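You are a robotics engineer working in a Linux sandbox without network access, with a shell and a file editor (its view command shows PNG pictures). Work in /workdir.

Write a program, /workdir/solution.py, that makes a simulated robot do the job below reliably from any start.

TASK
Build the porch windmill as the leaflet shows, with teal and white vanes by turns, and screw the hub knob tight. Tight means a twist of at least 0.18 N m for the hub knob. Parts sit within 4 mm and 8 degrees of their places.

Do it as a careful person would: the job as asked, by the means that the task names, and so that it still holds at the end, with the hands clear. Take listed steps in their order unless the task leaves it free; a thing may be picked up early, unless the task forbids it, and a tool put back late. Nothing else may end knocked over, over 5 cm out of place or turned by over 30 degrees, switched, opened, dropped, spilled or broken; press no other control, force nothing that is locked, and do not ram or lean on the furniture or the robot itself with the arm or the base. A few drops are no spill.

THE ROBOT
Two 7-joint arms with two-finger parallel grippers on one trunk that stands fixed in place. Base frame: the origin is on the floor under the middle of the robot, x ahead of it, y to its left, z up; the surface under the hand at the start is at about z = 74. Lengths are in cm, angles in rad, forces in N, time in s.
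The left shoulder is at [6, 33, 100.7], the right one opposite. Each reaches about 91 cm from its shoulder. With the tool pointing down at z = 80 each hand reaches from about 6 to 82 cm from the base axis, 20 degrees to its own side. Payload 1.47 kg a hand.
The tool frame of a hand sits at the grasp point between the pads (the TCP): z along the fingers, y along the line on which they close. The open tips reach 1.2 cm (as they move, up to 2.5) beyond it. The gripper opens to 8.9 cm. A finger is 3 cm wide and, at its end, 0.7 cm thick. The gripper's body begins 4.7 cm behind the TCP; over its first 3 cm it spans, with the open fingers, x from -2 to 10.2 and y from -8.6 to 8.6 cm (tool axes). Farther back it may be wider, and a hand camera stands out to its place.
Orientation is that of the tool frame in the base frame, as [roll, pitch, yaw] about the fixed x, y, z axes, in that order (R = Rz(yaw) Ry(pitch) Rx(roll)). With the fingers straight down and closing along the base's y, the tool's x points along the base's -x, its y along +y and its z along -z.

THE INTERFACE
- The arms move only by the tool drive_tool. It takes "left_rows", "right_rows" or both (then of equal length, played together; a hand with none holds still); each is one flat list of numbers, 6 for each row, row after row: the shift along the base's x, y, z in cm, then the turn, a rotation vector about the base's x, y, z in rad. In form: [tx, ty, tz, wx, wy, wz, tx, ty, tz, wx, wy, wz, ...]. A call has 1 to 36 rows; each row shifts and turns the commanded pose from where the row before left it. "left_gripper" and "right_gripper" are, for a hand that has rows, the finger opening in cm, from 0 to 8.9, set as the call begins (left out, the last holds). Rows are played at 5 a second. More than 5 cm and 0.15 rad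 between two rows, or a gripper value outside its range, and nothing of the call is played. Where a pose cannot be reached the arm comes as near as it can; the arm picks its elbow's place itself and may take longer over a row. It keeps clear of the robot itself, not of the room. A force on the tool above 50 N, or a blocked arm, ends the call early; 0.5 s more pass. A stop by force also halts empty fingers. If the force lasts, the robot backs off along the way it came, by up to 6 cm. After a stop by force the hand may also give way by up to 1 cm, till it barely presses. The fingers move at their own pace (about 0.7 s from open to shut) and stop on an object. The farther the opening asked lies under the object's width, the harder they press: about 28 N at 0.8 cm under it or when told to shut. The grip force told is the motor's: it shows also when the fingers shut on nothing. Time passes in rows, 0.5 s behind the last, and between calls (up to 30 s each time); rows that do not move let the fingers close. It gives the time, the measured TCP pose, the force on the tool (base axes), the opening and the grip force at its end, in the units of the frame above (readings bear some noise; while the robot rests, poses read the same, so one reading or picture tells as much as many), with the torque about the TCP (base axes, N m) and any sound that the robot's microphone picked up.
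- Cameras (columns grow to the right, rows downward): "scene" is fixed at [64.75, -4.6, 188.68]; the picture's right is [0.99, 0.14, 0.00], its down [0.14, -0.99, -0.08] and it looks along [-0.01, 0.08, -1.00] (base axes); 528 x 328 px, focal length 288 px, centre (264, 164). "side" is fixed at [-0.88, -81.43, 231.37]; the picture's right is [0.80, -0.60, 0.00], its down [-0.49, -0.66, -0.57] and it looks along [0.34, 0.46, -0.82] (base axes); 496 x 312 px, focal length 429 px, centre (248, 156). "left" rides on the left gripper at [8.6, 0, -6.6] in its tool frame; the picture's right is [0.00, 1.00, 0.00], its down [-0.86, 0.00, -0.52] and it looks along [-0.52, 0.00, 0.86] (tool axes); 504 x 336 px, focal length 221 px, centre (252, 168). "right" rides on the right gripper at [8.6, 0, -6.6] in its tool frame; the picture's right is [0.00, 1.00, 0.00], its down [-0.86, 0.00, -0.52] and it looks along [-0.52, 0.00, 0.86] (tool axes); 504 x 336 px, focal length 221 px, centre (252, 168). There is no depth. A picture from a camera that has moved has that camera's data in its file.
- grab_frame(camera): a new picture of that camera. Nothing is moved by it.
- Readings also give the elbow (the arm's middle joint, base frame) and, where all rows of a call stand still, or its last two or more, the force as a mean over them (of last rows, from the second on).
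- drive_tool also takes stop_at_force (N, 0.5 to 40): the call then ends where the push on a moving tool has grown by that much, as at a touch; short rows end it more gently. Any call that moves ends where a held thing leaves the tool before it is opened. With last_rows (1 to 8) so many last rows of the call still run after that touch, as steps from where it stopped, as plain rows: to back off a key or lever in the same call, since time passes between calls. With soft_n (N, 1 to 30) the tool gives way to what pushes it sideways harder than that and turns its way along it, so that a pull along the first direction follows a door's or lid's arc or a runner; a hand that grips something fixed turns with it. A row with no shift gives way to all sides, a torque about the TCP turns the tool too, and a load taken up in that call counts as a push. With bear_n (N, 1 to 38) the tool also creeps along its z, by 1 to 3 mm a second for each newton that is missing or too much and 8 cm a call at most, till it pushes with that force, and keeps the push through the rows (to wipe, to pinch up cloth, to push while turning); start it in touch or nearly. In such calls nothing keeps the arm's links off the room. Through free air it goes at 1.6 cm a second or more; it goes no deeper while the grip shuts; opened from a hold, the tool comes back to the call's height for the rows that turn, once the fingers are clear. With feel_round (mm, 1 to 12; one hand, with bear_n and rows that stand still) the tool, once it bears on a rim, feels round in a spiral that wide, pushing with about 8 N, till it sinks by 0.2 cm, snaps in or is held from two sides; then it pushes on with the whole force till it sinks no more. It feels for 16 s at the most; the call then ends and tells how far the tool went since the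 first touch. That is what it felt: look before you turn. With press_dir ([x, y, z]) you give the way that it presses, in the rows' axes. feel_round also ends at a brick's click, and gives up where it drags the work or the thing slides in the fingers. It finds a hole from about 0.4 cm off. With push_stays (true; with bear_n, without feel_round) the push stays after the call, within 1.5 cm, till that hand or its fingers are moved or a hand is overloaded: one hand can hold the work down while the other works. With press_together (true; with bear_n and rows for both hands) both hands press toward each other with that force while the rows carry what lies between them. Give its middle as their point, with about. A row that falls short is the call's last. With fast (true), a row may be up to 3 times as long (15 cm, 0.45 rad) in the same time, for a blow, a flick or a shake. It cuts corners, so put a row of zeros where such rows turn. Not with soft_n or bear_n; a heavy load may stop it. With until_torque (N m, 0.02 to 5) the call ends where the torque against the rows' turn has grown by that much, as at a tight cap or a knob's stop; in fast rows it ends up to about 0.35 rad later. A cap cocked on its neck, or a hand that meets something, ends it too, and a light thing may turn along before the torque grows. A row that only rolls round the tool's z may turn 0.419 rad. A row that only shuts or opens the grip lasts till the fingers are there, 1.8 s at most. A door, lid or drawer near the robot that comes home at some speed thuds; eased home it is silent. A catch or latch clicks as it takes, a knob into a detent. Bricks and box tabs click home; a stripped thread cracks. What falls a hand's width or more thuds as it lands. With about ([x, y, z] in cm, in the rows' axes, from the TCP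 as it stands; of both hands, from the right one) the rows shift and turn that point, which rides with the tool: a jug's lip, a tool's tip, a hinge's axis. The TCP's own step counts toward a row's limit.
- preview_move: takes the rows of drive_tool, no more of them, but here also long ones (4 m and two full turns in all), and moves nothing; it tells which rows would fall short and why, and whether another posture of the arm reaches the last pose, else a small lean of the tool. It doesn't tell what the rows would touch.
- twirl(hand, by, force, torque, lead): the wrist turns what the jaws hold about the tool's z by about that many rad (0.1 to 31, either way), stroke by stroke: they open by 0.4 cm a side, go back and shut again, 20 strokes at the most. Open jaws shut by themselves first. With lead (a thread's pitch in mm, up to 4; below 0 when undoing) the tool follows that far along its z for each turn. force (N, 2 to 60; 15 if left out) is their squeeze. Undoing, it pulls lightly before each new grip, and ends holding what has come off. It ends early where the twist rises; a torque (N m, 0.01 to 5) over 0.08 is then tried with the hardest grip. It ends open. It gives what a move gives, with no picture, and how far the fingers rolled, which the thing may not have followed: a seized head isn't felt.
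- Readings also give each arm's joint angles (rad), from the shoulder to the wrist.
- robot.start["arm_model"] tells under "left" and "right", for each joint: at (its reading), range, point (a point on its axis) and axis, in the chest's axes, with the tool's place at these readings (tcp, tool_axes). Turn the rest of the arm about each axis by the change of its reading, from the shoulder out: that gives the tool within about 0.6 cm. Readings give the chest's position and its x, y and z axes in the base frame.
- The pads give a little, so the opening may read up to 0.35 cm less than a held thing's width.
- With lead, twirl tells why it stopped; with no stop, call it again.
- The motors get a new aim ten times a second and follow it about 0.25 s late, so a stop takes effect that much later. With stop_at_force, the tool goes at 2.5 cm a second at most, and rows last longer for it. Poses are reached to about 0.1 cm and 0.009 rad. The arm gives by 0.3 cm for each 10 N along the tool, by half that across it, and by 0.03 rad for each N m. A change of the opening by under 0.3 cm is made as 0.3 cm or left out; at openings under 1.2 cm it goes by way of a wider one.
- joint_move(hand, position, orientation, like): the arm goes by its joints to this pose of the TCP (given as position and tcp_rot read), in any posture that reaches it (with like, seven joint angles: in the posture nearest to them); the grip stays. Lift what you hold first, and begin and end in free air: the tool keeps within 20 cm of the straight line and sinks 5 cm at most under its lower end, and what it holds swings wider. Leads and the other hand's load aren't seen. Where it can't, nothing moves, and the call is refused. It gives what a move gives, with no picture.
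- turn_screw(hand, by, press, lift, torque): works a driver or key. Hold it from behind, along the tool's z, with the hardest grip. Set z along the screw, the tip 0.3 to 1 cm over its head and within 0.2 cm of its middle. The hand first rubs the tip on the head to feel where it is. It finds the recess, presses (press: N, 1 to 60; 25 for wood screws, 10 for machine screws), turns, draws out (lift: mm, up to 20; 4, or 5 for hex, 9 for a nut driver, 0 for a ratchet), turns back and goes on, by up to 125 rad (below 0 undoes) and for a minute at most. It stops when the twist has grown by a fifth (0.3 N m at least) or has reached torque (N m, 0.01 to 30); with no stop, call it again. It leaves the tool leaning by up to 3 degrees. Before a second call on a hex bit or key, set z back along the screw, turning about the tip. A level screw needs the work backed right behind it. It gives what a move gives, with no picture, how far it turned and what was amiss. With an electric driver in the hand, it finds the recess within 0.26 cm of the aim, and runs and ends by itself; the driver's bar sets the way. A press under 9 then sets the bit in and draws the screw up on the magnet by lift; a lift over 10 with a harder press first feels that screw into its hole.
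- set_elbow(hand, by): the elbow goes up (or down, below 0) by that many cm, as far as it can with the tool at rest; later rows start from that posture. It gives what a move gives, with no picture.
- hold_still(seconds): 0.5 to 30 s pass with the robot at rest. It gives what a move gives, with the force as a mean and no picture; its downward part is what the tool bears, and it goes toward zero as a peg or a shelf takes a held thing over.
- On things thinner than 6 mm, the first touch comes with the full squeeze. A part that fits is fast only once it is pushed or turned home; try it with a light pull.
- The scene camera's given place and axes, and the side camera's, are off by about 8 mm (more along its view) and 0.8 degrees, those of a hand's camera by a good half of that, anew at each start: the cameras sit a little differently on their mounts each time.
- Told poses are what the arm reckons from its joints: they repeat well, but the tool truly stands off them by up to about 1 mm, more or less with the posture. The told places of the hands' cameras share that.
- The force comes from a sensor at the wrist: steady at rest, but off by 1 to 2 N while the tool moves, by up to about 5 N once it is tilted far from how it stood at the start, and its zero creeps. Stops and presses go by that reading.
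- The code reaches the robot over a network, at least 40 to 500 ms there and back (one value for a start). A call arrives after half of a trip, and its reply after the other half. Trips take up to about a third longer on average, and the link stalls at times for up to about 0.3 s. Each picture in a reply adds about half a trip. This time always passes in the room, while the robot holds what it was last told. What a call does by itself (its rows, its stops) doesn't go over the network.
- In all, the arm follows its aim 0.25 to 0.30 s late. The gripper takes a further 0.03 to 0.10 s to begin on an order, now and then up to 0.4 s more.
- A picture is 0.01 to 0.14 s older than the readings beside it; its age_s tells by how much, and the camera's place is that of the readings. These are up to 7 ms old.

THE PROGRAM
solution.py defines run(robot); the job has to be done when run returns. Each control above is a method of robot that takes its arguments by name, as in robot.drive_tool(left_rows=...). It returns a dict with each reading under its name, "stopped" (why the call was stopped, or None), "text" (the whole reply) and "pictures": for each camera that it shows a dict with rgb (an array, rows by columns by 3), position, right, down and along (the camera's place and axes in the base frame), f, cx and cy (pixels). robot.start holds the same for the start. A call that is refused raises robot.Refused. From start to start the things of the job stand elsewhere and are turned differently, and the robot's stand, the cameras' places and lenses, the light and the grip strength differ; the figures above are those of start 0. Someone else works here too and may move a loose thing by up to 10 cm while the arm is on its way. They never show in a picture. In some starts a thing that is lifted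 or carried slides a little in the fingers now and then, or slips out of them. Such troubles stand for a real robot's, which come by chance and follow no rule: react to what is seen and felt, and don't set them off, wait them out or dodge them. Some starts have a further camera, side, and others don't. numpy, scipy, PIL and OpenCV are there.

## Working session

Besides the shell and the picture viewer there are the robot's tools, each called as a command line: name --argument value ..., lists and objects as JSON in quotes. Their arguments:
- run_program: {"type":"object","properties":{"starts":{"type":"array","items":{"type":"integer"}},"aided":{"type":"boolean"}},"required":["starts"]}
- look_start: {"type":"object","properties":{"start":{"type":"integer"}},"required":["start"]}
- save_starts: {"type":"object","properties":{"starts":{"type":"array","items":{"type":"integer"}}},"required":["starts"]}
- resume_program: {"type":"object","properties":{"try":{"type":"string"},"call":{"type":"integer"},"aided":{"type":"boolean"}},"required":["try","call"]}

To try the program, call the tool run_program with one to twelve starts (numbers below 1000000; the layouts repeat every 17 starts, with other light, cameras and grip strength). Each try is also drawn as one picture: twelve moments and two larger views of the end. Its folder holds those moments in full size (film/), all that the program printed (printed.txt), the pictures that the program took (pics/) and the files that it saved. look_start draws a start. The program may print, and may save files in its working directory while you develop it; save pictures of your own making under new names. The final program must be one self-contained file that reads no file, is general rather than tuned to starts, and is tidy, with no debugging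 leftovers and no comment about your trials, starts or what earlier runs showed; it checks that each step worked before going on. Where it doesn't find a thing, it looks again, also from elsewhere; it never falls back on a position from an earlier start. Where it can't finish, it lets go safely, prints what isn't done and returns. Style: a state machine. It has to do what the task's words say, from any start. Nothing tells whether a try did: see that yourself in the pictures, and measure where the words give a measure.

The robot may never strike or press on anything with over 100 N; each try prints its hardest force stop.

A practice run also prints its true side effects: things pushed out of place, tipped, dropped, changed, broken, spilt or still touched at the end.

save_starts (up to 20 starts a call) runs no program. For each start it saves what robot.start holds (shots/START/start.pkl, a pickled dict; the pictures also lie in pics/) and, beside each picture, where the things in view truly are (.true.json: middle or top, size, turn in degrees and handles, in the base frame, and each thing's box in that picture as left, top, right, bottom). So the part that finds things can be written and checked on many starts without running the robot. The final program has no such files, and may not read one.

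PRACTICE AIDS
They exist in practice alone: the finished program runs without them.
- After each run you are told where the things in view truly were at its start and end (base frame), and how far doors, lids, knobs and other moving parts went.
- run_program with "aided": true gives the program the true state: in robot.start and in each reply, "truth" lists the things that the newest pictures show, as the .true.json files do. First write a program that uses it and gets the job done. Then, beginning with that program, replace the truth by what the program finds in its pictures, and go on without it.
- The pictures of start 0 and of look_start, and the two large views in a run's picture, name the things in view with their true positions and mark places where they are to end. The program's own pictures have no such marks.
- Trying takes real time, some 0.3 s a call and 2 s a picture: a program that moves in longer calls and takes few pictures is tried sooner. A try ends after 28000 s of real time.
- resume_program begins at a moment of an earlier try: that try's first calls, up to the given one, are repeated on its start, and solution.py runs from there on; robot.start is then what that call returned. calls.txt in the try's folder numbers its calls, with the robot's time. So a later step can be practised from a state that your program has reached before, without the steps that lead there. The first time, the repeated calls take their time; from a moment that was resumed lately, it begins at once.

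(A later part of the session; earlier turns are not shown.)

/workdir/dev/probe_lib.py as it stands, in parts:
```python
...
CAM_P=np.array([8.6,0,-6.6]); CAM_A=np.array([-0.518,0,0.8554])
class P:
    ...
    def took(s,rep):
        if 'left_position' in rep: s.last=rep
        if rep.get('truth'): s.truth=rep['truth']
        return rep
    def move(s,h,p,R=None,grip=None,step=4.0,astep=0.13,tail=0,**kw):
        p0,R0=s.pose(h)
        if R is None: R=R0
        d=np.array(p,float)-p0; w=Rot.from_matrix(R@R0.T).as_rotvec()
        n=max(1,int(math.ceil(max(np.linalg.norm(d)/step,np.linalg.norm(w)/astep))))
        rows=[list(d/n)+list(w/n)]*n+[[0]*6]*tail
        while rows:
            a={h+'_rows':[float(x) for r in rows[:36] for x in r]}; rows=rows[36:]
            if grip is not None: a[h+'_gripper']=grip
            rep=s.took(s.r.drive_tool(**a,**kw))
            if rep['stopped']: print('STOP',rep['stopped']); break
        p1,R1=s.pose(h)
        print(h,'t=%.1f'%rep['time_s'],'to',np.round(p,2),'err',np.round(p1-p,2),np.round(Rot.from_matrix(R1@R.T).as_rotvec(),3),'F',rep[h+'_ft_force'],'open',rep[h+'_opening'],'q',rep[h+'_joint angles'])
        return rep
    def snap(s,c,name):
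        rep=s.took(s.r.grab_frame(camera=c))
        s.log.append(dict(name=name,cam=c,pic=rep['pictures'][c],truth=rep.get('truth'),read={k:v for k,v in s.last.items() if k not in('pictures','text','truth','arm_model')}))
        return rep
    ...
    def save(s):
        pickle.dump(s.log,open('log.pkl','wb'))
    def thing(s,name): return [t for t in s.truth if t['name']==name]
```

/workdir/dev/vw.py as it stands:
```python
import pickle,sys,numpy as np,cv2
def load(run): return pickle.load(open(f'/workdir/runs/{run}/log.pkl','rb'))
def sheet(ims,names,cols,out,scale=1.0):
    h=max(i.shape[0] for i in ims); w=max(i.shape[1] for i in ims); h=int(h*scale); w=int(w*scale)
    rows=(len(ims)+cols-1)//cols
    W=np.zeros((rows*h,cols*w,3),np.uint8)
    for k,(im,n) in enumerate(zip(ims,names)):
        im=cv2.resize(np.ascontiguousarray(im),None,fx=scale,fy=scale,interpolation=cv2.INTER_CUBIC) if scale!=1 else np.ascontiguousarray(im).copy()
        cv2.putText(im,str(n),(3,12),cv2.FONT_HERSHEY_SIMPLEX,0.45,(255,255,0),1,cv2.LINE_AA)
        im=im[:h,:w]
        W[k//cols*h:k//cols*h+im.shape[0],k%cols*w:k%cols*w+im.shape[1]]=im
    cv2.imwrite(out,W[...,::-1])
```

```bash
cd /workdir
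cat > dev/a_base.py <<'E'
import math

import cv2
import numpy as np
from scipy.spatial.transform import Rotation

X, Y, Z = np.eye(3)


def unit(v):
    v = np.asarray(v, float)
    return v / (np.linalg.norm(v, axis=-1, keepdims=True) + 1e-12)


def turn(vector):
    """The rotation matrix of a rotation vector."""
    return cv2.Rodrigues(np.asarray(vector, float).reshape(3, 1))[0]


def turn_vector(matrix):
    return Rotation.from_matrix(matrix).as_rotvec()


def frame(rotation=None, origin=(0, 0, 0)):
    pose = np.eye(4)
    if rotation is not None:
        pose[:3, :3] = rotation
    pose[:3, 3] = origin
    return pose


def inverse(pose):
    return frame(pose[:3, :3].T, -pose[:3, :3].T @ pose[:3, 3])


def carry(pose, points):
    return np.asarray(points, float) @ pose[:3, :3].T + pose[:3, 3]


def shifted(pose, by):
    return frame(pose[:3, :3], pose[:3, 3] + by)


def flat_pose(origin, yaw):
    return frame(turn(yaw * Z), origin)


def yaw_of(pose):
    return math.atan2(pose[1, 0], pose[0, 0])


def tilt_of(pose):
    return math.acos(min(1.0, max(-1.0, pose[2, 2])))


def wrap(angle, period=2 * math.pi):
    return (angle + period / 2) % period - period / 2


def heading(angle):
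    return np.array([math.cos(angle), math.sin(angle), 0.0])


def tool_axes(yaw, lean=0.0):
    """Fingers down, the camera looking toward yaw, the tips leaning that way by lean."""
    return turn(yaw * Z) @ turn(-lean * Y) @ np.diag([-1.0, 1.0, -1.0])
E
cat > dev/d_kin.py <<'E'


class Kinematics:
    """The joints of one arm: what it can reach, and in which posture."""

    def __init__(self, start, hand):
        model = start["arm_model"][hand]
        chest = frame(np.array(start["chest axes"], float).T, start["chest position"])
        self.at = np.array(model["at"])
        self.low, self.high = np.array(model["range"]).T
        self.points = carry(chest, model["point"])
        self.axes = unit(np.array(model["axis"]) @ chest[:3, :3].T)
        self.tool = chest @ frame(Rotation.from_matrix(np.array(model["tool_axes"]).T).as_matrix(), model["tcp"])
        self.shoulder = self.points[1]
        elbow, wrist = self.points[3], self.points[5]
        self.span = np.linalg.norm(elbow - self.shoulder) + np.linalg.norm(wrist - elbow)
        local = carry(inverse(self.tool), wrist)
        self.wrist_back, self.wrist_aside = -local[2], math.hypot(local[0], local[1])
        self.sense = math.copysign(1.0, self.axes[0][2])

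    def forward(self, joints):
        """The tool's pose, and a point and the direction of each joint's axis."""
        pose, points, axes = np.eye(4), [], []
        for point, axis, angle in zip(self.points, self.axes, joints - self.at):
            points.append(carry(pose, point))
            axes.append(pose[:3, :3] @ axis)
            rotation = turn(axis * angle)
            pose = pose @ frame(rotation, point - rotation @ point)
        return pose @ self.tool, np.array(points), np.array(axes)

    def spare_reach(self, pose):
        """How much farther the arm could stretch at this pose of the tool."""
        away = pose[:3, 3] - self.wrist_back * pose[:3, 2] - self.shoulder
        along = away @ pose[:3, 2]
        across = math.sqrt(max(away @ away - along * along, 0.0))
        return self.span - math.hypot(along, across - self.wrist_aside)

    def solve(self, pose, seed):
        """Joints that reach the pose with the elbow up and off their stops, or None."""
        joints = np.clip(seed, self.low + 0.1, self.high - 0.1)
        upright = np.array([0, 0, 1.0, 0, 0.5, 0, 0])
        for step in range(40):
            tool, points, axes = self.forward(joints)
            error = np.r_[(pose[:3, 3] - tool[:3, 3]) / 30, turn_vector(pose[:3, :3] @ tool[:3, :3].T)]
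            jacobian = np.vstack([np.cross(axes, tool[:3, 3] - points).T / 30, axes.T])
            over = joints - np.clip(joints, self.low + 0.2, self.high - 0.2)
            over[3] = min(joints[3] - 0.5, 0.0) + max(over[3], 0.0)
            weight = 1e-4 * (upright + 60.0 * (over != 0))
            pull = 1e-4 * (upright * joints + 60.0 * over)
            damping = 0.1 * (error @ error) + 2e-4
            change = np.linalg.solve(jacobian.T @ jacobian + np.diag(weight + damping), jacobian.T @ error - pull)
            joints = joints + change * min(1.0, 0.5 / (np.abs(change).max() + 1e-9))
            if np.abs(change).max() < 2e-3:
                break
        inside = np.all(joints > self.low + 0.04) and np.all(joints < self.high - 0.04)
        return joints if inside and np.abs(error).max() < 8e-3 else None

    def postures(self, pose):
        """The good postures for a pose; near the last joint's stop there is one on either side."""
        if self.spare_reach(pose) < 0.15:
            return []
        away = pose[:3, 3] - self.wrist_back * pose[:3, 2] - self.shoulder
        seed = np.array([self.sense * math.atan2(away[1], away[0]), 0.4, 0, 1.6, 0, 1.1, 0])
        tool = self.forward(seed)[0]
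        roll = math.atan2(pose[:3, 0] @ tool[:3, 1], pose[:3, 0] @ tool[:3, 0])
        roll *= math.copysign(1.0, self.axes[6] @ self.tool[:3, 2])
        rolls = [roll] + ([roll - math.copysign(2 * math.pi, roll)] if abs(roll) > 2.7 else [])
        found = [self.solve(pose, np.r_[seed[:6], angle]) for angle in rolls]
        return sorted((joints for joints in found if joints is not None), key=lambda joints: abs(joints[2]))
E
cat > dev/t_kin.py <<'E'
exec(open('/workdir/dev/a_base.py').read()); exec(open('/workdir/dev/d_kin.py').read())
import pickle,time
np.set_printoptions(precision=2,suppress=True,linewidth=200)
d=pickle.load(open('/workdir/shots/0/start.pkl','rb'))
for h,s in(('left',1),('right',-1)):
    k=Kinematics(d,h); print(k.span,k.wrist_back,k.wrist_aside)
    for p in ([55,33*s,78],[77.5,33*s,78],[42,33*s,78],[63,0,86]):
        az=math.atan2(p[1]-33*s,p[0]-6)
        for yaw in(0,.1,.3,1.5,3.1):
            T=frame(tool_axes(az+yaw),p); t=time.time(); Q=k.postures(T)
            if h=='left' or yaw==0.1: print(h,p,yaw,round(k.spare_reach(T),1),Q,round(time.time()-t,3))
E
python3 dev/t_kin.py
```

```text
64.88663887231014 24.680664858349758 7.593326057207693
left [55, 33, 78] 0 23.4 [array([-0.55,  0.43,  0.56,  2.15, -0.37,  0.65, -2.88]), array([ 0.56,  0.43, -0.56,  2.15,  0.37,  0.65,  2.88])] 0.005
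left [55, 33, 78] 0.1 23.4 [array([-0.37,  0.39,  0.37,  2.16, -0.24,  0.63, -2.87]), array([ 0.72,  0.49, -0.73,  2.14,  0.51,  0.69,  2.88])] 0.004
left [55, 33, 78] 0.3 23.4 [array([ 0.  ,  0.36,  0.  ,  2.16, -0.  ,  0.61, -2.84]), array([ 0.98,  0.67, -1.02,  2.11,  0.81,  0.82,  2.89])] 0.004
left [55, 33, 78] 1.5 23.4 [array([ 0.  ,  0.36,  0.  ,  2.16, -0.  ,  0.61, -1.64])] 0.001
left [55, 33, 78] 3.1 23.4 [array([ 0.  ,  0.36, -0.  ,  2.16, -0.  ,  0.61, -0.04])] 0.002
left [77.5, 33, 78] 0 0.9 [array([-0.25,  1.27,  0.71,  0.71, -0.7 ,  1.32, -2.93]), array([ 0.25,  1.27, -0.71,  0.71,  0.7 ,  1.32,  2.93])] 0.005
left [77.5, 33, 78] 0.1 0.9 [array([-0.17,  1.22,  0.47,  0.73, -0.46,  1.27, -2.9 ]), array([ 0.3 ,  1.33, -0.93,  0.7 ,  0.92,  1.38,  2.99])] 0.005
left [77.5, 33, 78] 0.3 0.9 [array([ 0.  ,  1.18, -0.  ,  0.74, -0.  ,  1.22, -2.84])] 0.004
left [77.5, 33, 78] 1.5 0.9 [array([ 0.  ,  1.18, -0.  ,  0.74, -0.  ,  1.22, -1.64])] 0.002
left [77.5, 33, 78] 3.1 0.9 [array([ 0.  ,  1.18, -0.  ,  0.74, -0.  ,  1.22, -0.04])] 0.001
left [42, 33, 78] 0 36.4 [array([ 1.4 ,  0.18, -1.34,  2.63,  0.37,  0.5 ,  2.87]), array([-1.4 ,  0.18,  1.34,  2.63, -0.37,  0.5 , -2.87])] 0.009
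left [42, 33, 78] 0.1 36.4 [array([-0.82,  0.05,  0.81,  2.64, -0.08,  0.47, -2.98]), array([ 1.46,  0.26, -1.39,  2.62,  0.51,  0.53,  2.87])] 0.016
left [42, 33, 78] 0.3 36.4 [array([ 0.  ,  0.03,  0.  ,  2.65, -0.  ,  0.46, -2.84]), array([ 1.53,  0.44, -1.43,  2.59,  0.79,  0.64,  2.87])] 0.005
left [42, 33, 78] 1.5 36.4 [array([ 0.  ,  0.03, -0.  ,  2.65, -0.  ,  0.46, -1.64])] 0.002
left [42, 33, 78] 3.1 36.4 [array([ 0.  ,  0.03, -0.  ,  2.65, -0.  ,  0.46, -0.04])] 0.004
left [63, 0, 86] 0 5.7 [array([ 0.13,  0.86,  0.64,  1.23, -0.51,  1.21, -2.89]), array([ 0.92,  0.86, -0.64,  1.23,  0.51,  1.2 ,  2.89])] 0.006
left [63, 0, 86] 0.1 5.7 [array([ 0.26,  0.8 ,  0.42,  1.24, -0.32,  1.16, -2.88]), array([ 1.03,  0.95, -0.86,  1.22,  0.7 ,  1.27,  2.91])] 0.006
left [63, 0, 86] 0.3 5.7 [array([ 0.53,  0.76,  0.  ,  1.25, -0.  ,  1.13, -2.84]), array([ 1.17,  1.17, -1.27,  1.19,  1.09,  1.47,  2.98])] 0.004
left [63, 0, 86] 1.5 5.7 [array([ 0.53,  0.76,  0.  ,  1.25, -0.  ,  1.13, -1.64])] 0.001
left [63, 0, 86] 3.1 5.7 [array([ 0.52,  0.76, -0.  ,  1.25, -0.  ,  1.13, -0.04])] 0.001
64.8883508850644 24.679999999999993 7.598165467681884
right [55, -33, 78] 0.1 23.4 [array([ 0.37,  0.39, -0.38,  2.16,  0.24,  0.63,  2.87]), array([-0.72,  0.49,  0.73,  2.14, -0.51,  0.69, -2.88])] 0.004
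right [77.5, -33, 78] 0.1 1.0 [array([ 0.17,  1.22, -0.47,  0.73,  0.46,  1.26,  2.9 ]), array([-0.3 ,  1.33,  0.93,  0.71, -0.92,  1.37, -2.99])] 0.004
right [42, -33, 78] 0.1 36.4 [array([ 0.8 ,  0.05, -0.79,  2.65,  0.08,  0.47,  2.98]), array([-1.46,  0.26,  1.39,  2.62, -0.51,  0.53, -2.87])] 0.013
right [63, 0, 86] 0.1 5.8 [array([ 0.79,  0.8 , -0.42,  1.25,  0.32,  1.16,  2.88]), array([ 0.02,  0.94,  0.86,  1.22, -0.7 ,  1.27, -2.91])] 0.004
```

```bash
cd /workdir; cat >> dev/probe_lib.py <<'E'
def jm(s,h,T,quiet=True):
    if not hasattr(s,'kin'): s.kin={k:Kinematics(s.r.start,k) for k in('left','right')}
    Q=s.kin[h].postures(T)
    if not Q: print('no posture',h,T[:3,3]); return False
    try:
        rep=s.took(s.r.joint_move(hand=h,position=[float(x) for x in T[:3,3]],orientation=[float(x) for x in Rot.from_matrix(T[:3,:3]).as_euler('xyz')],like=[float(x) for x in Q[0]]))
    except s.r.Refused as e:
        print('refused',e); return False
    p1,R1=s.pose(h)
    if not quiet or rep['stopped'] or np.abs(Q[0]-rep[h+'_joint angles']).max()>0.1:
        print(h,'jm t=%.1f'%rep['time_s'],np.round(T[:3,3],1),'err',np.round(p1-T[:3,3],2),'dq',np.round(rep[h+'_joint angles']-Q[0],2),rep['stopped'])
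    return True
def view(s,h,target,dist,yaw,lean,name,zs=92):
    R=tool_axes(yaw,lean); p=np.array(target)-dist*R@CAM_A-R@CAM_P
    p0,R0=s.pose(h)
    if not hasattr(s,'kin'): s.kin={k:Kinematics(s.r.start,k) for k in('left','right')}
    hi=p.copy(); hi[2]=max(p[2],zs)
    if not s.kin[h].postures(frame(R,p)) or not s.kin[h].postures(frame(R,hi)): print('skip',name); return
    if p0[2]<zs-1: s.move(h,[p0[0],p0[1],zs],quiet=True)
    if not jm(s,h,frame(R,hi)): return
    s.move(h,p,R,tail=2,quiet=True); s.snap(h,name)
E
sed -i 's/def move(s,h,p,R=None,grip=None,step=4.0,astep=0.13,tail=0,\*\*kw):/def move(s,h,p,R=None,grip=None,step=4.0,astep=0.13,tail=0,quiet=False,**kw):/; s/^        print(h,.t=%.1f.%rep/        if not quiet: print(h,"t=%.1f"%rep/' dev/probe_lib.py
cat > dev/p3.py <<'E'
def run(robot):
    s=P(robot); D=math.radians
    B=np.array(s.thing('windmill back')[0]['centre']); B[2]=78
    jm(s,'right',frame(tool_axes(1.0),[40,-45,100]),False)
    for h,sg in(('left',1),('right',-1)):
        jm(s,h,frame(tool_axes(-sg*0.8),[42,sg*15,86]),False)
        for g in(8.9,7,5.8,4.5,3.4,2.6,1.2,0,8.9):
            s.took(robot.drive_tool(**{h+'_rows':[0]*6,h+'_gripper':g})); s.snap(h,'finger_%s_%s'%(h,g))
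        for yaw,lean,d in((0,0,22),(45,0,20),(90,0,22),(135,0,20),(180,0,22),(-135,0,20),(-90,0,22),(-45,0,20),(180,-28,18),(100,-28,18),(-100,-28,18),(0,30,20),(-60,30,20),(60,30,20),(150,-30,15)):
            view(s,h,B,d,D(yaw),D(lean),f'back_{h}_{yaw}_{lean}')
        if h=='left':
            for yaw,lean,d in((0,0,16),(90,0,16),(180,0,16),(-90,0,16),(45,-28,15),(-135,-28,15),(90,35,16),(-90,35,16),(180,35,17),(135,0,16),(-45,0,16)):
                view(s,h,[55.7,31.8,77],d,D(yaw),D(lean),f'vane_{h}_{yaw}_{lean}')
        else:
            for nm,t,d in (('hoop',[69.5,-23,76],19),('star',[67.3,-38.9,76],15),('knob',[58.1,-39.4,76],15)):
                for yaw,lean in((20,0),(100,0),(180,0),(-100,0),(170,-28),(30,35),(-40,35)):
                    view(s,h,t,d,D(yaw),D(lean),f'{nm}_{h}_{yaw}_{lean}')
            for yaw,lean in((20,25),(-30,35),(60,35),(-70,35)):
                view(s,h,[80,-37.5,76],15,D(yaw),D(lean),f'disc_{h}_{yaw}_{lean}',zs=87)
        p0,R0=s.pose(h); s.move(h,[p0[0]-5,p0[1],94],quiet=True)
        jm(s,h,frame(tool_axes(-sg*1.0),[40,sg*45,100]),False)
    s.snap('scene','scene')
    s.save()
E
cat dev/a_base.py dev/d_kin.py dev/probe_lib.py dev/p3.py > solution.py
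```

```text
(no output)
```

run_program --starts '[0]' --aided true

```text
start 0: the program ran to its end; ended at 459 s after 300 calls; force stops 0; side effects: none; picture: runs/004_start0/film.png
truly, at the start (base frame, cm): windmill back middle [63.5, 2.1, 78.7], turned -90.0 degrees; windmill vane middle [55.6, 22.1, 76.3], turned 0.0 degrees; windmill vane middle [73.3, 20.5, 76.3], turned -31.0 degrees; windmill vane middle [55.7, 31.8, 76.3], turned 0.0 degrees; windmill vane middle [71.7, 31.7, 76.3], turned 0.0 degrees; windmill vane middle [55.7, 41.5, 76.3], turned 0.0 degrees; windmill vane middle [75.9, 44.4, 76.3], turned 12.0 degrees; windmill vane middle [51.3, -19.3, 76.3], turned -90.0 degrees; windmill vane middle [49.2, -39.8, 76.3], turned -65.0 degrees; spoked hoop middle [69.5, -23.0, 76.1], turned -90.0 degrees; hub disc middle [80.0, -37.5, 75.4], turned 176.0 degrees; barn star middle [67.3, -38.9, 75.3], turned 88.0 degrees; hub knob middle [58.1, -39.4, 76.0], turned 28.0 degrees; project board middle [63.5, 2.1, 74.4], turned -90.0 degrees
truly, at the end (base frame, cm): windmill back middle [63.5, 2.1, 78.7], turned -90.0 degrees; windmill vane middle [55.6, 22.1, 76.3], turned 0.0 degrees; windmill vane middle [73.3, 20.5, 76.3], turned -31.0 degrees; windmill vane middle [55.7, 31.8, 76.3], turned 0.0 degrees; windmill vane middle [71.7, 31.7, 76.3], turned 0.0 degrees; windmill vane middle [55.7, 41.5, 76.3], turned 0.0 degrees; windmill vane middle [75.9, 44.4, 76.3], turned 12.0 degrees; windmill vane middle [51.3, -19.3, 76.3], turned -90.0 degrees; windmill vane middle [49.2, -39.8, 76.3], turned -65.0 degrees; spoked hoop middle [69.5, -23.0, 76.1], turned -90.0 degrees; hub disc middle [80.0, -37.5, 75.4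], turned 176.0 degrees; barn star middle [67.3, -38.9, 75.3], turned 88.0 degrees; hub knob middle [58.1, -39.4, 76.0], turned 28.0 degrees; yellow t-shirt middle [56.7, -57.9, 77.4], its own corners (two of the hem, then the upper outer ends) [[66.4, -54.7, 74.3], [57.1, -54.4, 74.1], [49.8, -50.7, 74.4], [60.1, -67.4, 74.1]], the middle of its top edge [47.2, -62.0, 75.1], 23% lying open
right jm t=5.6 [ 40. -45. 100.] err [ 0.   -0.03  0.  ] dq [ 0.02  0.   -0.01 -0.   -0.01  0.01  0.  ] None
left jm t=12.7 [42. 15. 86.] err [-0.05  0.02  0.  ] dq [ 0.1  -0.   -0.1  -0.   -0.01  0.    0.  ] None
skip back_left_-100_-28
left jm t=185.9 [ 40.  45. 100.] err [ 0.09 -0.08 -0.05] dq [ 0.01  0.   -0.    0.   -0.   -0.    0.01] None
right jm t=188.1 [ 42. -15.  86.] err [-0.02  0.   -0.04] dq [-0.03  0.    0.03  0.   -0.   -0.    0.  ] None
skip back_right_100_-28
right jm t=458.5 [ 40. -45. 100.] err [ 0.03 -0.01 -0.05] dq [ 0.03  0.   -0.02 -0.   -0.01 -0.    0.01] None
```

```bash
cd /workdir; python3 - <<'E'
import sys; sys.path.insert(0,'/workdir/dev')
from vw import *
L={e['name']:e for e in load('004_start0')}
l=[L[n] for n in ('finger_left_8.9','finger_left_5.8','finger_left_1.2','finger_left_0')]
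sheet([(255*(e['pic']['rgb'][150:,60:444]/255.)**0.5).astype(np.uint8) for e in l],[e['name'] for e in l],2,'/workdir/tmp/b.png',2)
E
```

```text
(no output)
```

View /workdir/tmp/b.png

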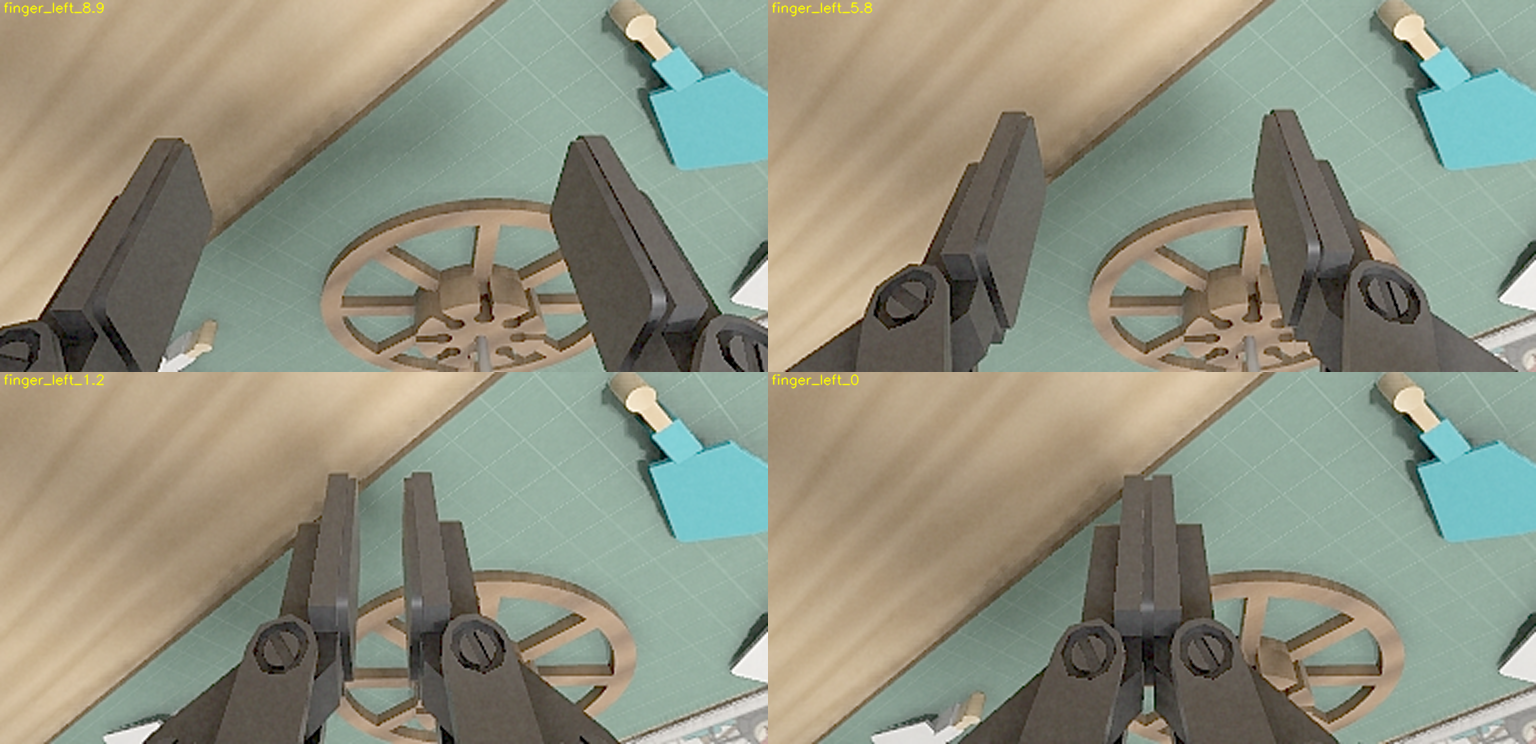

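```bash
cd /workdir
cat > dev/b_shape.py <<'E'


def arc(radius, start=0.0, end=2 * math.pi, centre=(0.0, 0.0), count=24):
    """Points along a circle; a whole circle does not repeat its first point."""
    angles = np.linspace(start, end, count, endpoint=abs(end - start) < 6.28)
    return np.array(centre) + radius * np.c_[np.cos(angles), np.sin(angles)]


def box(x0, x1, y0, y1):
    return np.array([[x0, y0], [x1, y0], [x1, y1], [x0, y1]], float)


def spun(outline, angle):
    return np.asarray(outline) @ turn(angle * Z)[:2, :2].T


def pieces(length, spacing):
    count = max(1, int(round(length / spacing)))
    return (np.arange(count) + 0.5) / count


class Shape:
    """A rigid thing made of prisms: points on its edges, and convex solids that hide what lies behind."""

    def __init__(self, spacing=0.25):
        self.spacing = spacing
        self.edges = np.zeros((0, 4, 3))  # point, its face's normal, the way out of that face, next face's normal
        self.stuff = np.zeros(0, int)
        self.solids = []
        self.corners = np.zeros((0, 3))

    def prism(self, outline, z0, z1, stuff, holes=(), place=np.eye(4), solid=True, hidden=(), spacing=None):
        """Outlines run anticlockwise. Sides named in hidden lie against another prism and show no edge."""
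        rows = []
        for loop in [np.asarray(outline, float)] + [np.asarray(hole, float)[::-1] for hole in holes]:
            here = np.c_[loop, np.zeros(len(loop))]
            runs = np.roll(here, -1, 0) - here
            normals = np.cross(unit(runs), Z)
            for index, (point, run, normal) in enumerate(zip(here, runs, normals)):
                if index in hidden and len(loop) == len(outline):
                    continue
                for part in pieces(np.linalg.norm(run), spacing or self.spacing):
                    for z, cap in ((z1, Z), (z0, -Z)):
                        at = point + part * run + z * Z
                        rows += [(at, cap, normal, normal), (at, normal, cap, cap)]
                for part in pieces(z1 - z0, 2 * (spacing or self.spacing)):
                    at = (z0 + part * (z1 - z0)) * Z + point
                    rows += [(at, normal, -unit(run), normals[index - 1]),
                             (at + run, normal, unit(run), normals[(index + 1) % len(loop)])]
        rows = np.array(rows) @ place[:3, :3].T
        rows[:, 0] += place[:3, 3]
        self.edges = np.concatenate([self.edges, rows])
        self.stuff = np.r_[self.stuff, np.full(len(rows), stuff)]
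        if solid:
            self.block(outline, z0, z1, place)
        return self

    def block(self, outline, z0, z1, place=np.eye(4)):
        """Add the convex hull of a prism as a solid."""
        hull = cv2.convexHull(np.asarray(outline, np.float32))[:, 0].astype(float)
        hull = hull[::max(1, len(hull) // 12)]
        here = np.c_[hull, np.zeros(len(hull))]
        normals = np.r_[np.cross(unit(np.roll(here, -1, 0) - here), Z), [Z, -Z]] @ place[:3, :3].T
        points = carry(place, np.r_[here, [z1 * Z, z0 * Z]])
        self.solids.append(np.c_[normals, np.sum(normals * points, 1)])
        self.corners = np.r_[self.corners, carry(place, np.r_[here + z0 * Z, here + z1 * Z])]
        return self

    def hides(self, pose, eye, points, margin=-0.03):
        """Which points the shape, grown by the margin, hides from the eye."""
        local = inverse(pose)
        eye, points = carry(local, eye), carry(local, points)
        hidden = np.zeros(len(points), bool)
        for planes in self.solids:
            room = planes[:, 3] + margin - planes[:, :3] @ eye
            rate = (points - eye) @ planes[:, :3].T
            meets = room / np.where(np.abs(rate) < 1e-9, 1e-9, rate)
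            enters = np.where(rate <= -1e-9, meets, 0.0).max(1)
            leaves = np.where(rate > -1e-9, meets, 1.0).min(1)
            hidden |= enters < np.minimum(leaves, 1.0)
        return hidden
E
cat > dev/meas.py <<'E'
exec(open('/workdir/dev/a_base.py').read()); exec(open('/workdir/dev/b_shape.py').read())
import pickle,sys
sys.path.insert(0,'/workdir/dev')
from vw import *
np.set_printoptions(precision=3,suppress=True,linewidth=200)
WOOD,TEAL,WHITE,BROWN,BLACK,RED,CREAM,STEEL,DARK=range(9)
CH=np.array([[1,0,0],[0,0,1],[0,0,1],[1,0,0],[0,1,0],[1,-1,0],[0,0,1],[0,0,1],[-.4,-.6,0]],float)
MOUNT=frame(np.array([[0,-.8554,-.518],[1,0,0],[0,-.518,.8554]]),[8.66,0,-6.62]); MOUNT[:3,:3]=Rotation.from_matrix(MOUNT[:3,:3]).as_matrix()
_pieces=pieces; CACHE={'l':None,'i':0}
def pieces(length,spacing):
    if CACHE['l'] is None: return _pieces(length,spacing)
    if CACHE['i']>=len(CACHE['l']): CACHE['l'].append(_pieces(length,spacing))
    CACHE['i']+=1; return CACHE['l'][CACHE['i']-1]
def tip(o): return math.sqrt(30.25-(o/2-0.9)**2)-3.0
def grip_solid(o):
    s=Shape(); t=tip(o)
    for k in(1,-1):
        y=sorted([k*o/2,k*(o/2+.75)]); s.block(box(-1.6,1.6,*y),t-6,t)
        y=sorted([k*o/2,k*(o/2+1.3)]); s.block(box(-1.4,1.4,*y),t-6,t-2)
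        y=sorted([k*o/2,k*(o/2+2.0)]); s.block(box(-1.7,1.7,*y),t-12,t-5.3)
        y=sorted([0,k*7]); s.block(box(-1.7,1.7,*y),t-12,t-7.3)
    return s
class V:
    def __init__(s,e):
        p=e['pic']; s.name=e['name']; s.hand=e['cam']; s.rgb=p['rgb'].astype(np.float32); s.f=p['f']; s.c=np.array([p['cx'],p['cy']])-0.5
        s.told=frame(Rotation.from_matrix(np.array([p['right'],p['down'],p['along']]).T).as_matrix(),p['position'])
        s.o=e['read'][s.hand+'_opening']; s.jit=np.zeros(6); s.tool=s.told@inverse(MOUNT); s.read=e['read']; s.grip=grip_solid(s.o)
def tw(x): return frame(turn(x[3:]),x[:3])
def proj(v,C,P):
    q=carry(inverse(C),P); return q[:,:2]/q[:,2:]*v.f+v.c, q[:,2]
def match(v,C,shape,pose,R,walls=False,fingers=True,extra=()):
    E=shape.edges@pose[:3,:3].T; P=E[:,0]+pose[:3,3]; n,d,m=E[:,1],E[:,2],E[:,3]
    to=unit(C[:3,3]-P); fn=(n*to).sum(1); fm=(m*to).sum(1)
    dark=shape.stuff==DARK
    sil=(fn>0.0)&(fm<=0)
    ok=np.where(dark|walls,sil,(fn>0.15)&(n[:,2]>0.5)&(sil|((n*m).sum(1)<.7)))
    i=np.nonzero(ok)[0]; uv,z=proj(v,C,P[i])
    k=(z>1)&(uv[:,0]>R+2)&(uv[:,0]<502-R)&(uv[:,1]>R+2)&(uv[:,1]<334-R); i=i[k]
    k=~shape.hides(pose,C[:3,3],P[i]+0.03*d[i])
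    if fingers: k&=~v.grip.hides(v.tool,C[:3,3],P[i],0.2)
    for sh,po in extra: k&=~sh.hides(po,C[:3,3],P[i],0.1)
    i=i[k]
    if len(i)==0: return i,np.zeros((0,2)),np.zeros((0,2)),np.zeros(0)
    uv,_=proj(v,C,P[i]); t=unit(proj(v,C,P[i]+0.01*np.cross(n[i],d[i]))[0]-uv); o=proj(v,C,P[i]+0.01*d[i])[0]-uv
    N=np.c_[t[:,1],-t[:,0]]; N*=np.sign((N*o).sum(1))[:,None]
    s=np.arange(-R-1,R+1.01,0.5); prof=0
    for a in(-1,0,1):
        g=(uv[:,None]+s[None,:,None]*N[:,None]+a*t[:,None]).astype(np.float32)
        prof=prof+(cv2.remap(v.rgb,g[...,0],g[...,1],cv2.INTER_LINEAR)*CH[shape.stuff[i]][:,None]).sum(2)/3
    G=prof[:,:-2]-prof[:,2:]; s=s[1:-1]; G[:,1:-1]=(G[:,:-2]+2*G[:,1:-1]+G[:,2:])/4
    pk=(G[:,1:-1]>=G[:,:-2])&(G[:,1:-1]>G[:,2:])
    sc=np.where(pk,G[:,1:-1],0)*np.exp(-0.5*(s[1:-1]/(0.7*R))**2)
    j=sc.argmax(1)+1; r=np.arange(len(j)); a,b,c=G[r,j-1],G[r,j],G[r,j+1]
    off=s[j]+0.5*np.clip(0.5*(a-c)/np.minimum(a-2*b+c,-1e-6),-.5,.5)
    w=np.where(sc.max(1)>0,np.clip((b-2)/12,0,1),0)
    return i,uv+off[:,None]*N,N,w
def overlay(v,C,shape,pose,sc=3,R=2,**k):
    im=cv2.resize(np.clip(255*(v.rgb/255)**.7,0,255).astype(np.uint8),None,fx=sc,fy=sc,interpolation=cv2.INTER_CUBIC)
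    i,q,N,w=match(v,C,shape,pose,R,**k); uv,_=proj(v,C,carry(pose,shape.edges[i,0]))
    for a,b,ww in zip(uv,q,w):
        cv2.circle(im,tuple(int(x) for x in ((a+.5)*sc-.5)*16),16,(255,255,0) if ww>.2 and np.linalg.norm(a-b)<.7 else (255,0,255),-1,cv2.LINE_AA,4)
    lo=np.maximum(uv.min(0)-8,0).astype(int)*sc; hi=(uv.max(0)+8).astype(int)*sc
    return im[lo[1]:hi[1],lo[0]:hi[0]]
def fit(views,build,dims,free,pose,cal,Rs,freecal=False,freepose=(0,1,5),jit=(0.05,0.0015),**kw):
    for R in Rs:
        CACHE['l']=[]; CACHE['i']=0; sh=build(**dims); dE=[]
        for k in free:
            CACHE['i']=0; dE.append((build(**{**dims,k:dims[k]+1e-3}).edges[:,0]-sh.edges[:,0])/1e-3)
        CACHE['l']=None
        nf=len(free); n=nf+6+12+6*len(views); H=np.zeros((n,n)); b=np.zeros(n); res=[]
        for vi,v in enumerate(views):
            C=v.told@cal[v.hand]@tw(v.jit); i,q,N,w=match(v,C,sh,pose,R,**kw)
            if not len(i): continue
            P=carry(pose,sh.edges[i,0]); uv,z=proj(v,C,P); r=((q-uv)*N).sum(1); Pc=carry(inverse(C),P)
            gc=np.c_[N,-(N*Pc[:,:2]).sum(1)/z]*(v.f/z)[:,None]; g=gc@C[:3,:3].T
            w=w/(1+(r/(0.2*R))**2)/0.3**2/4
            J=np.zeros((len(i),nf+24)); 
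            for k in range(nf): J[:,k]=((dE[k][i]@pose[:3,:3].T)*g).sum(1)
            J[:,nf:nf+6]=np.c_[g,np.cross(P-pose[:3,3],g)]; Jc=-np.c_[gc,np.cross(Pc,gc)]
            o=nf+6+6*(v.hand=='right'); J[:,o:o+6]=Jc; J[:,-6:]=Jc
            ix=np.r_[np.arange(nf+18),nf+18+6*vi+np.arange(6)]
            H[np.ix_(ix,ix)]+=J.T@(J*w[:,None]); b[ix]+=J.T@(w*r); res.append(r[w>0.1])
        pr=np.r_[np.full(nf,10.),[1e-2 if k in freepose else 1e12 for k in range(6)],np.full(12,1. if freecal else 1e12),np.tile([jit[0]**-2]*3+[jit[1]**-2]*3,len(views))]
        b[nf+18:]-=pr[nf+18:]*np.concatenate([v.jit for v in views])
        x=np.linalg.solve(H+np.diag(pr),b)
        for k,nm in enumerate(free): dims[nm]+=x[k]
        pose=frame(turn(x[nf+3:nf+6])@pose[:3,:3],pose[:3,3]+x[nf:nf+3])
        cal['left']=cal['left']@tw(x[nf+6:nf+12]); cal['right']=cal['right']@tw(x[nf+12:nf+18])
        for vi,v in enumerate(views): v.jit=v.jit+x[nf+18+6*vi:nf+24+6*vi]
    r=np.concatenate(res); print('n',len(r),'mean %.3f mad %.3f'%(r.mean(),np.median(np.abs(r))),'pose',pose[:3,3],np.degrees(turn_vector(pose[:3,:3])),{k:round(float(x),3) for k,x in dims.items()})
    return pose
def back(Ro,Ri,t,sw,Rh,h,rb,Rb,nw,Rs,hs):
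    s=Shape(0.3); holes=[]; hub=[]
    for k in range(8):
        a=k*math.pi/4; e=math.asin(sw/Ri); e2=math.asin(sw/(Rh+.05))
        holes.append(spun(np.r_[arc(Ri,e,math.pi/4-e,count=7),arc(Rh-0.3,math.pi/4-math.asin(sw/(Rh-.3)),math.asin(sw/(Rh-.3)),count=2)],a))
        e=math.asin(nw/Rh); g=math.asin(nw/Rb)
        hub.append(spun(np.r_[arc(Rb,-g,g-2*math.pi,(rb,0),12),arc(Rh,e,math.pi/4-e,count=6)],a))
    s.prism(arc(Ro,count=96),0,t,BROWN,holes,solid=False,spacing=.5)
    s.prism(np.concatenate(hub),t,h,BROWN,spacing=.2)
    s.prism(arc(Rs,count=12),h,hs,STEEL)
    return s
def vane(Rb,nw,x1,sw,x2,h,hs,xb,w0,x3,w1,x4,th,zc,pitch,stuff=TEAL):
    s=Shape(.15); g=math.asin(nw/Rb)
    s.prism(np.r_[arc(Rb,g,2*math.pi-g,count=18),[[x1,-nw],[x1,nw]]],0,h,WOOD,hidden=(18,),solid=False)
    s.block(arc(Rb),0,h).block(box(0,x1,-nw,nw),0,h)
    s.prism(box(x1,x2,-sw,sw),0,hs,int(stuff))
    s.prism([[xb,-w0],[x3,-w1],[x4,0],[x3,w1],[xb,w0]],-th,0,int(stuff),place=frame(turn(pitch*X),[0,0,zc]),spacing=.3)
    return s
E
cat > dev/m1.py <<'E'
exec(open('/workdir/dev/meas.py').read())
L=[V(e) for e in load('004_start0') if e['cam']!='scene']
cal={'left':np.eye(4),'right':np.eye(4)}
vs=[v for v in L if v.name.startswith('back')]
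d=dict(Ro=10.97,Ri=9.3,t=1.0,sw=.65,Rh=3.9,h=3.0,rb=2.25,Rb=.65,nw=.42,Rs=.4,hs=7.6)
pose=flat_pose([63.5,2.1,74.9],0)
pose=fit(vs,back,d,[],pose,cal,[12,10,8,6],freecal=True)
pose=fit(vs,back,d,['Ri','t','sw','Rh','h','rb'],pose,cal,[6,5,4,3],freecal=True)
pose=fit(vs,back,d,['Ro','Ri','t','sw','Rh','h','rb','Rb','nw','hs'],pose,cal,[3,2,2,2,2],freecal=True)
for h in cal: print(h,cal[h][:3,3],np.degrees(turn_vector(cal[h][:3,:3])))
print(np.array([v.jit for v in vs]).std(0)*[1,1,1,57,57,57])
pickle.dump((cal,d,pose),open('/workdir/tmp/cal.pkl','wb'))
sh=back(**d)
sheet([overlay(v,v.told@cal[v.hand]@tw(v.jit),sh,pose) for v in (vs[8],vs[14-1])],['',''],2,'/workdir/tmp/a.png')
E
time python3 dev/m1.py
```

```text
n 16554 mean 0.102 mad 1.074 pose [63.427  2.133 74.9  ] [-0.    -0.    -0.214] {'Ro': 10.97, 'Ri': 9.3, 't': 1.0, 'sw': 0.65, 'Rh': 3.9, 'h': 3.0, 'rb': 2.25, 'Rb': 0.65, 'nw': 0.42, 'Rs': 0.4, 'hs': 7.6}
n 17759 mean 0.027 mad 0.095 pose [63.431  2.113 74.9  ] [ 0.    -0.    -0.295] {'Ro': 10.97, 'Ri': 9.558, 't': 0.944, 'sw': 0.613, 'Rh': 4.397, 'h': 2.745, 'rb': 2.591, 'Rb': 0.65, 'nw': 0.42, 'Rs': 0.4, 'hs': 7.6}
n 17632 mean -0.002 mad 0.082 pose [63.444  2.111 74.9  ] [ 0.    -0.    -0.299] {'Ro': 11.059, 'Ri': 9.635, 't': 0.832, 'sw': 0.618, 'Rh': 4.432, 'h': 2.647, 'rb': 2.615, 'Rb': 0.661, 'nw': 0.403, 'Rs': 0.4, 'hs': 7.553}
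left [ 0.093 -0.191 -0.091] [-0.129  0.041  0.328]
right [-0.398 -0.24  -0.222] [ 0.797 -0.21   0.32 ]
[0.013 0.016 0.018 0.038 0.026 0.027]
real	0m5.789s
user	0m5.373s
sys	0m0.431s
```

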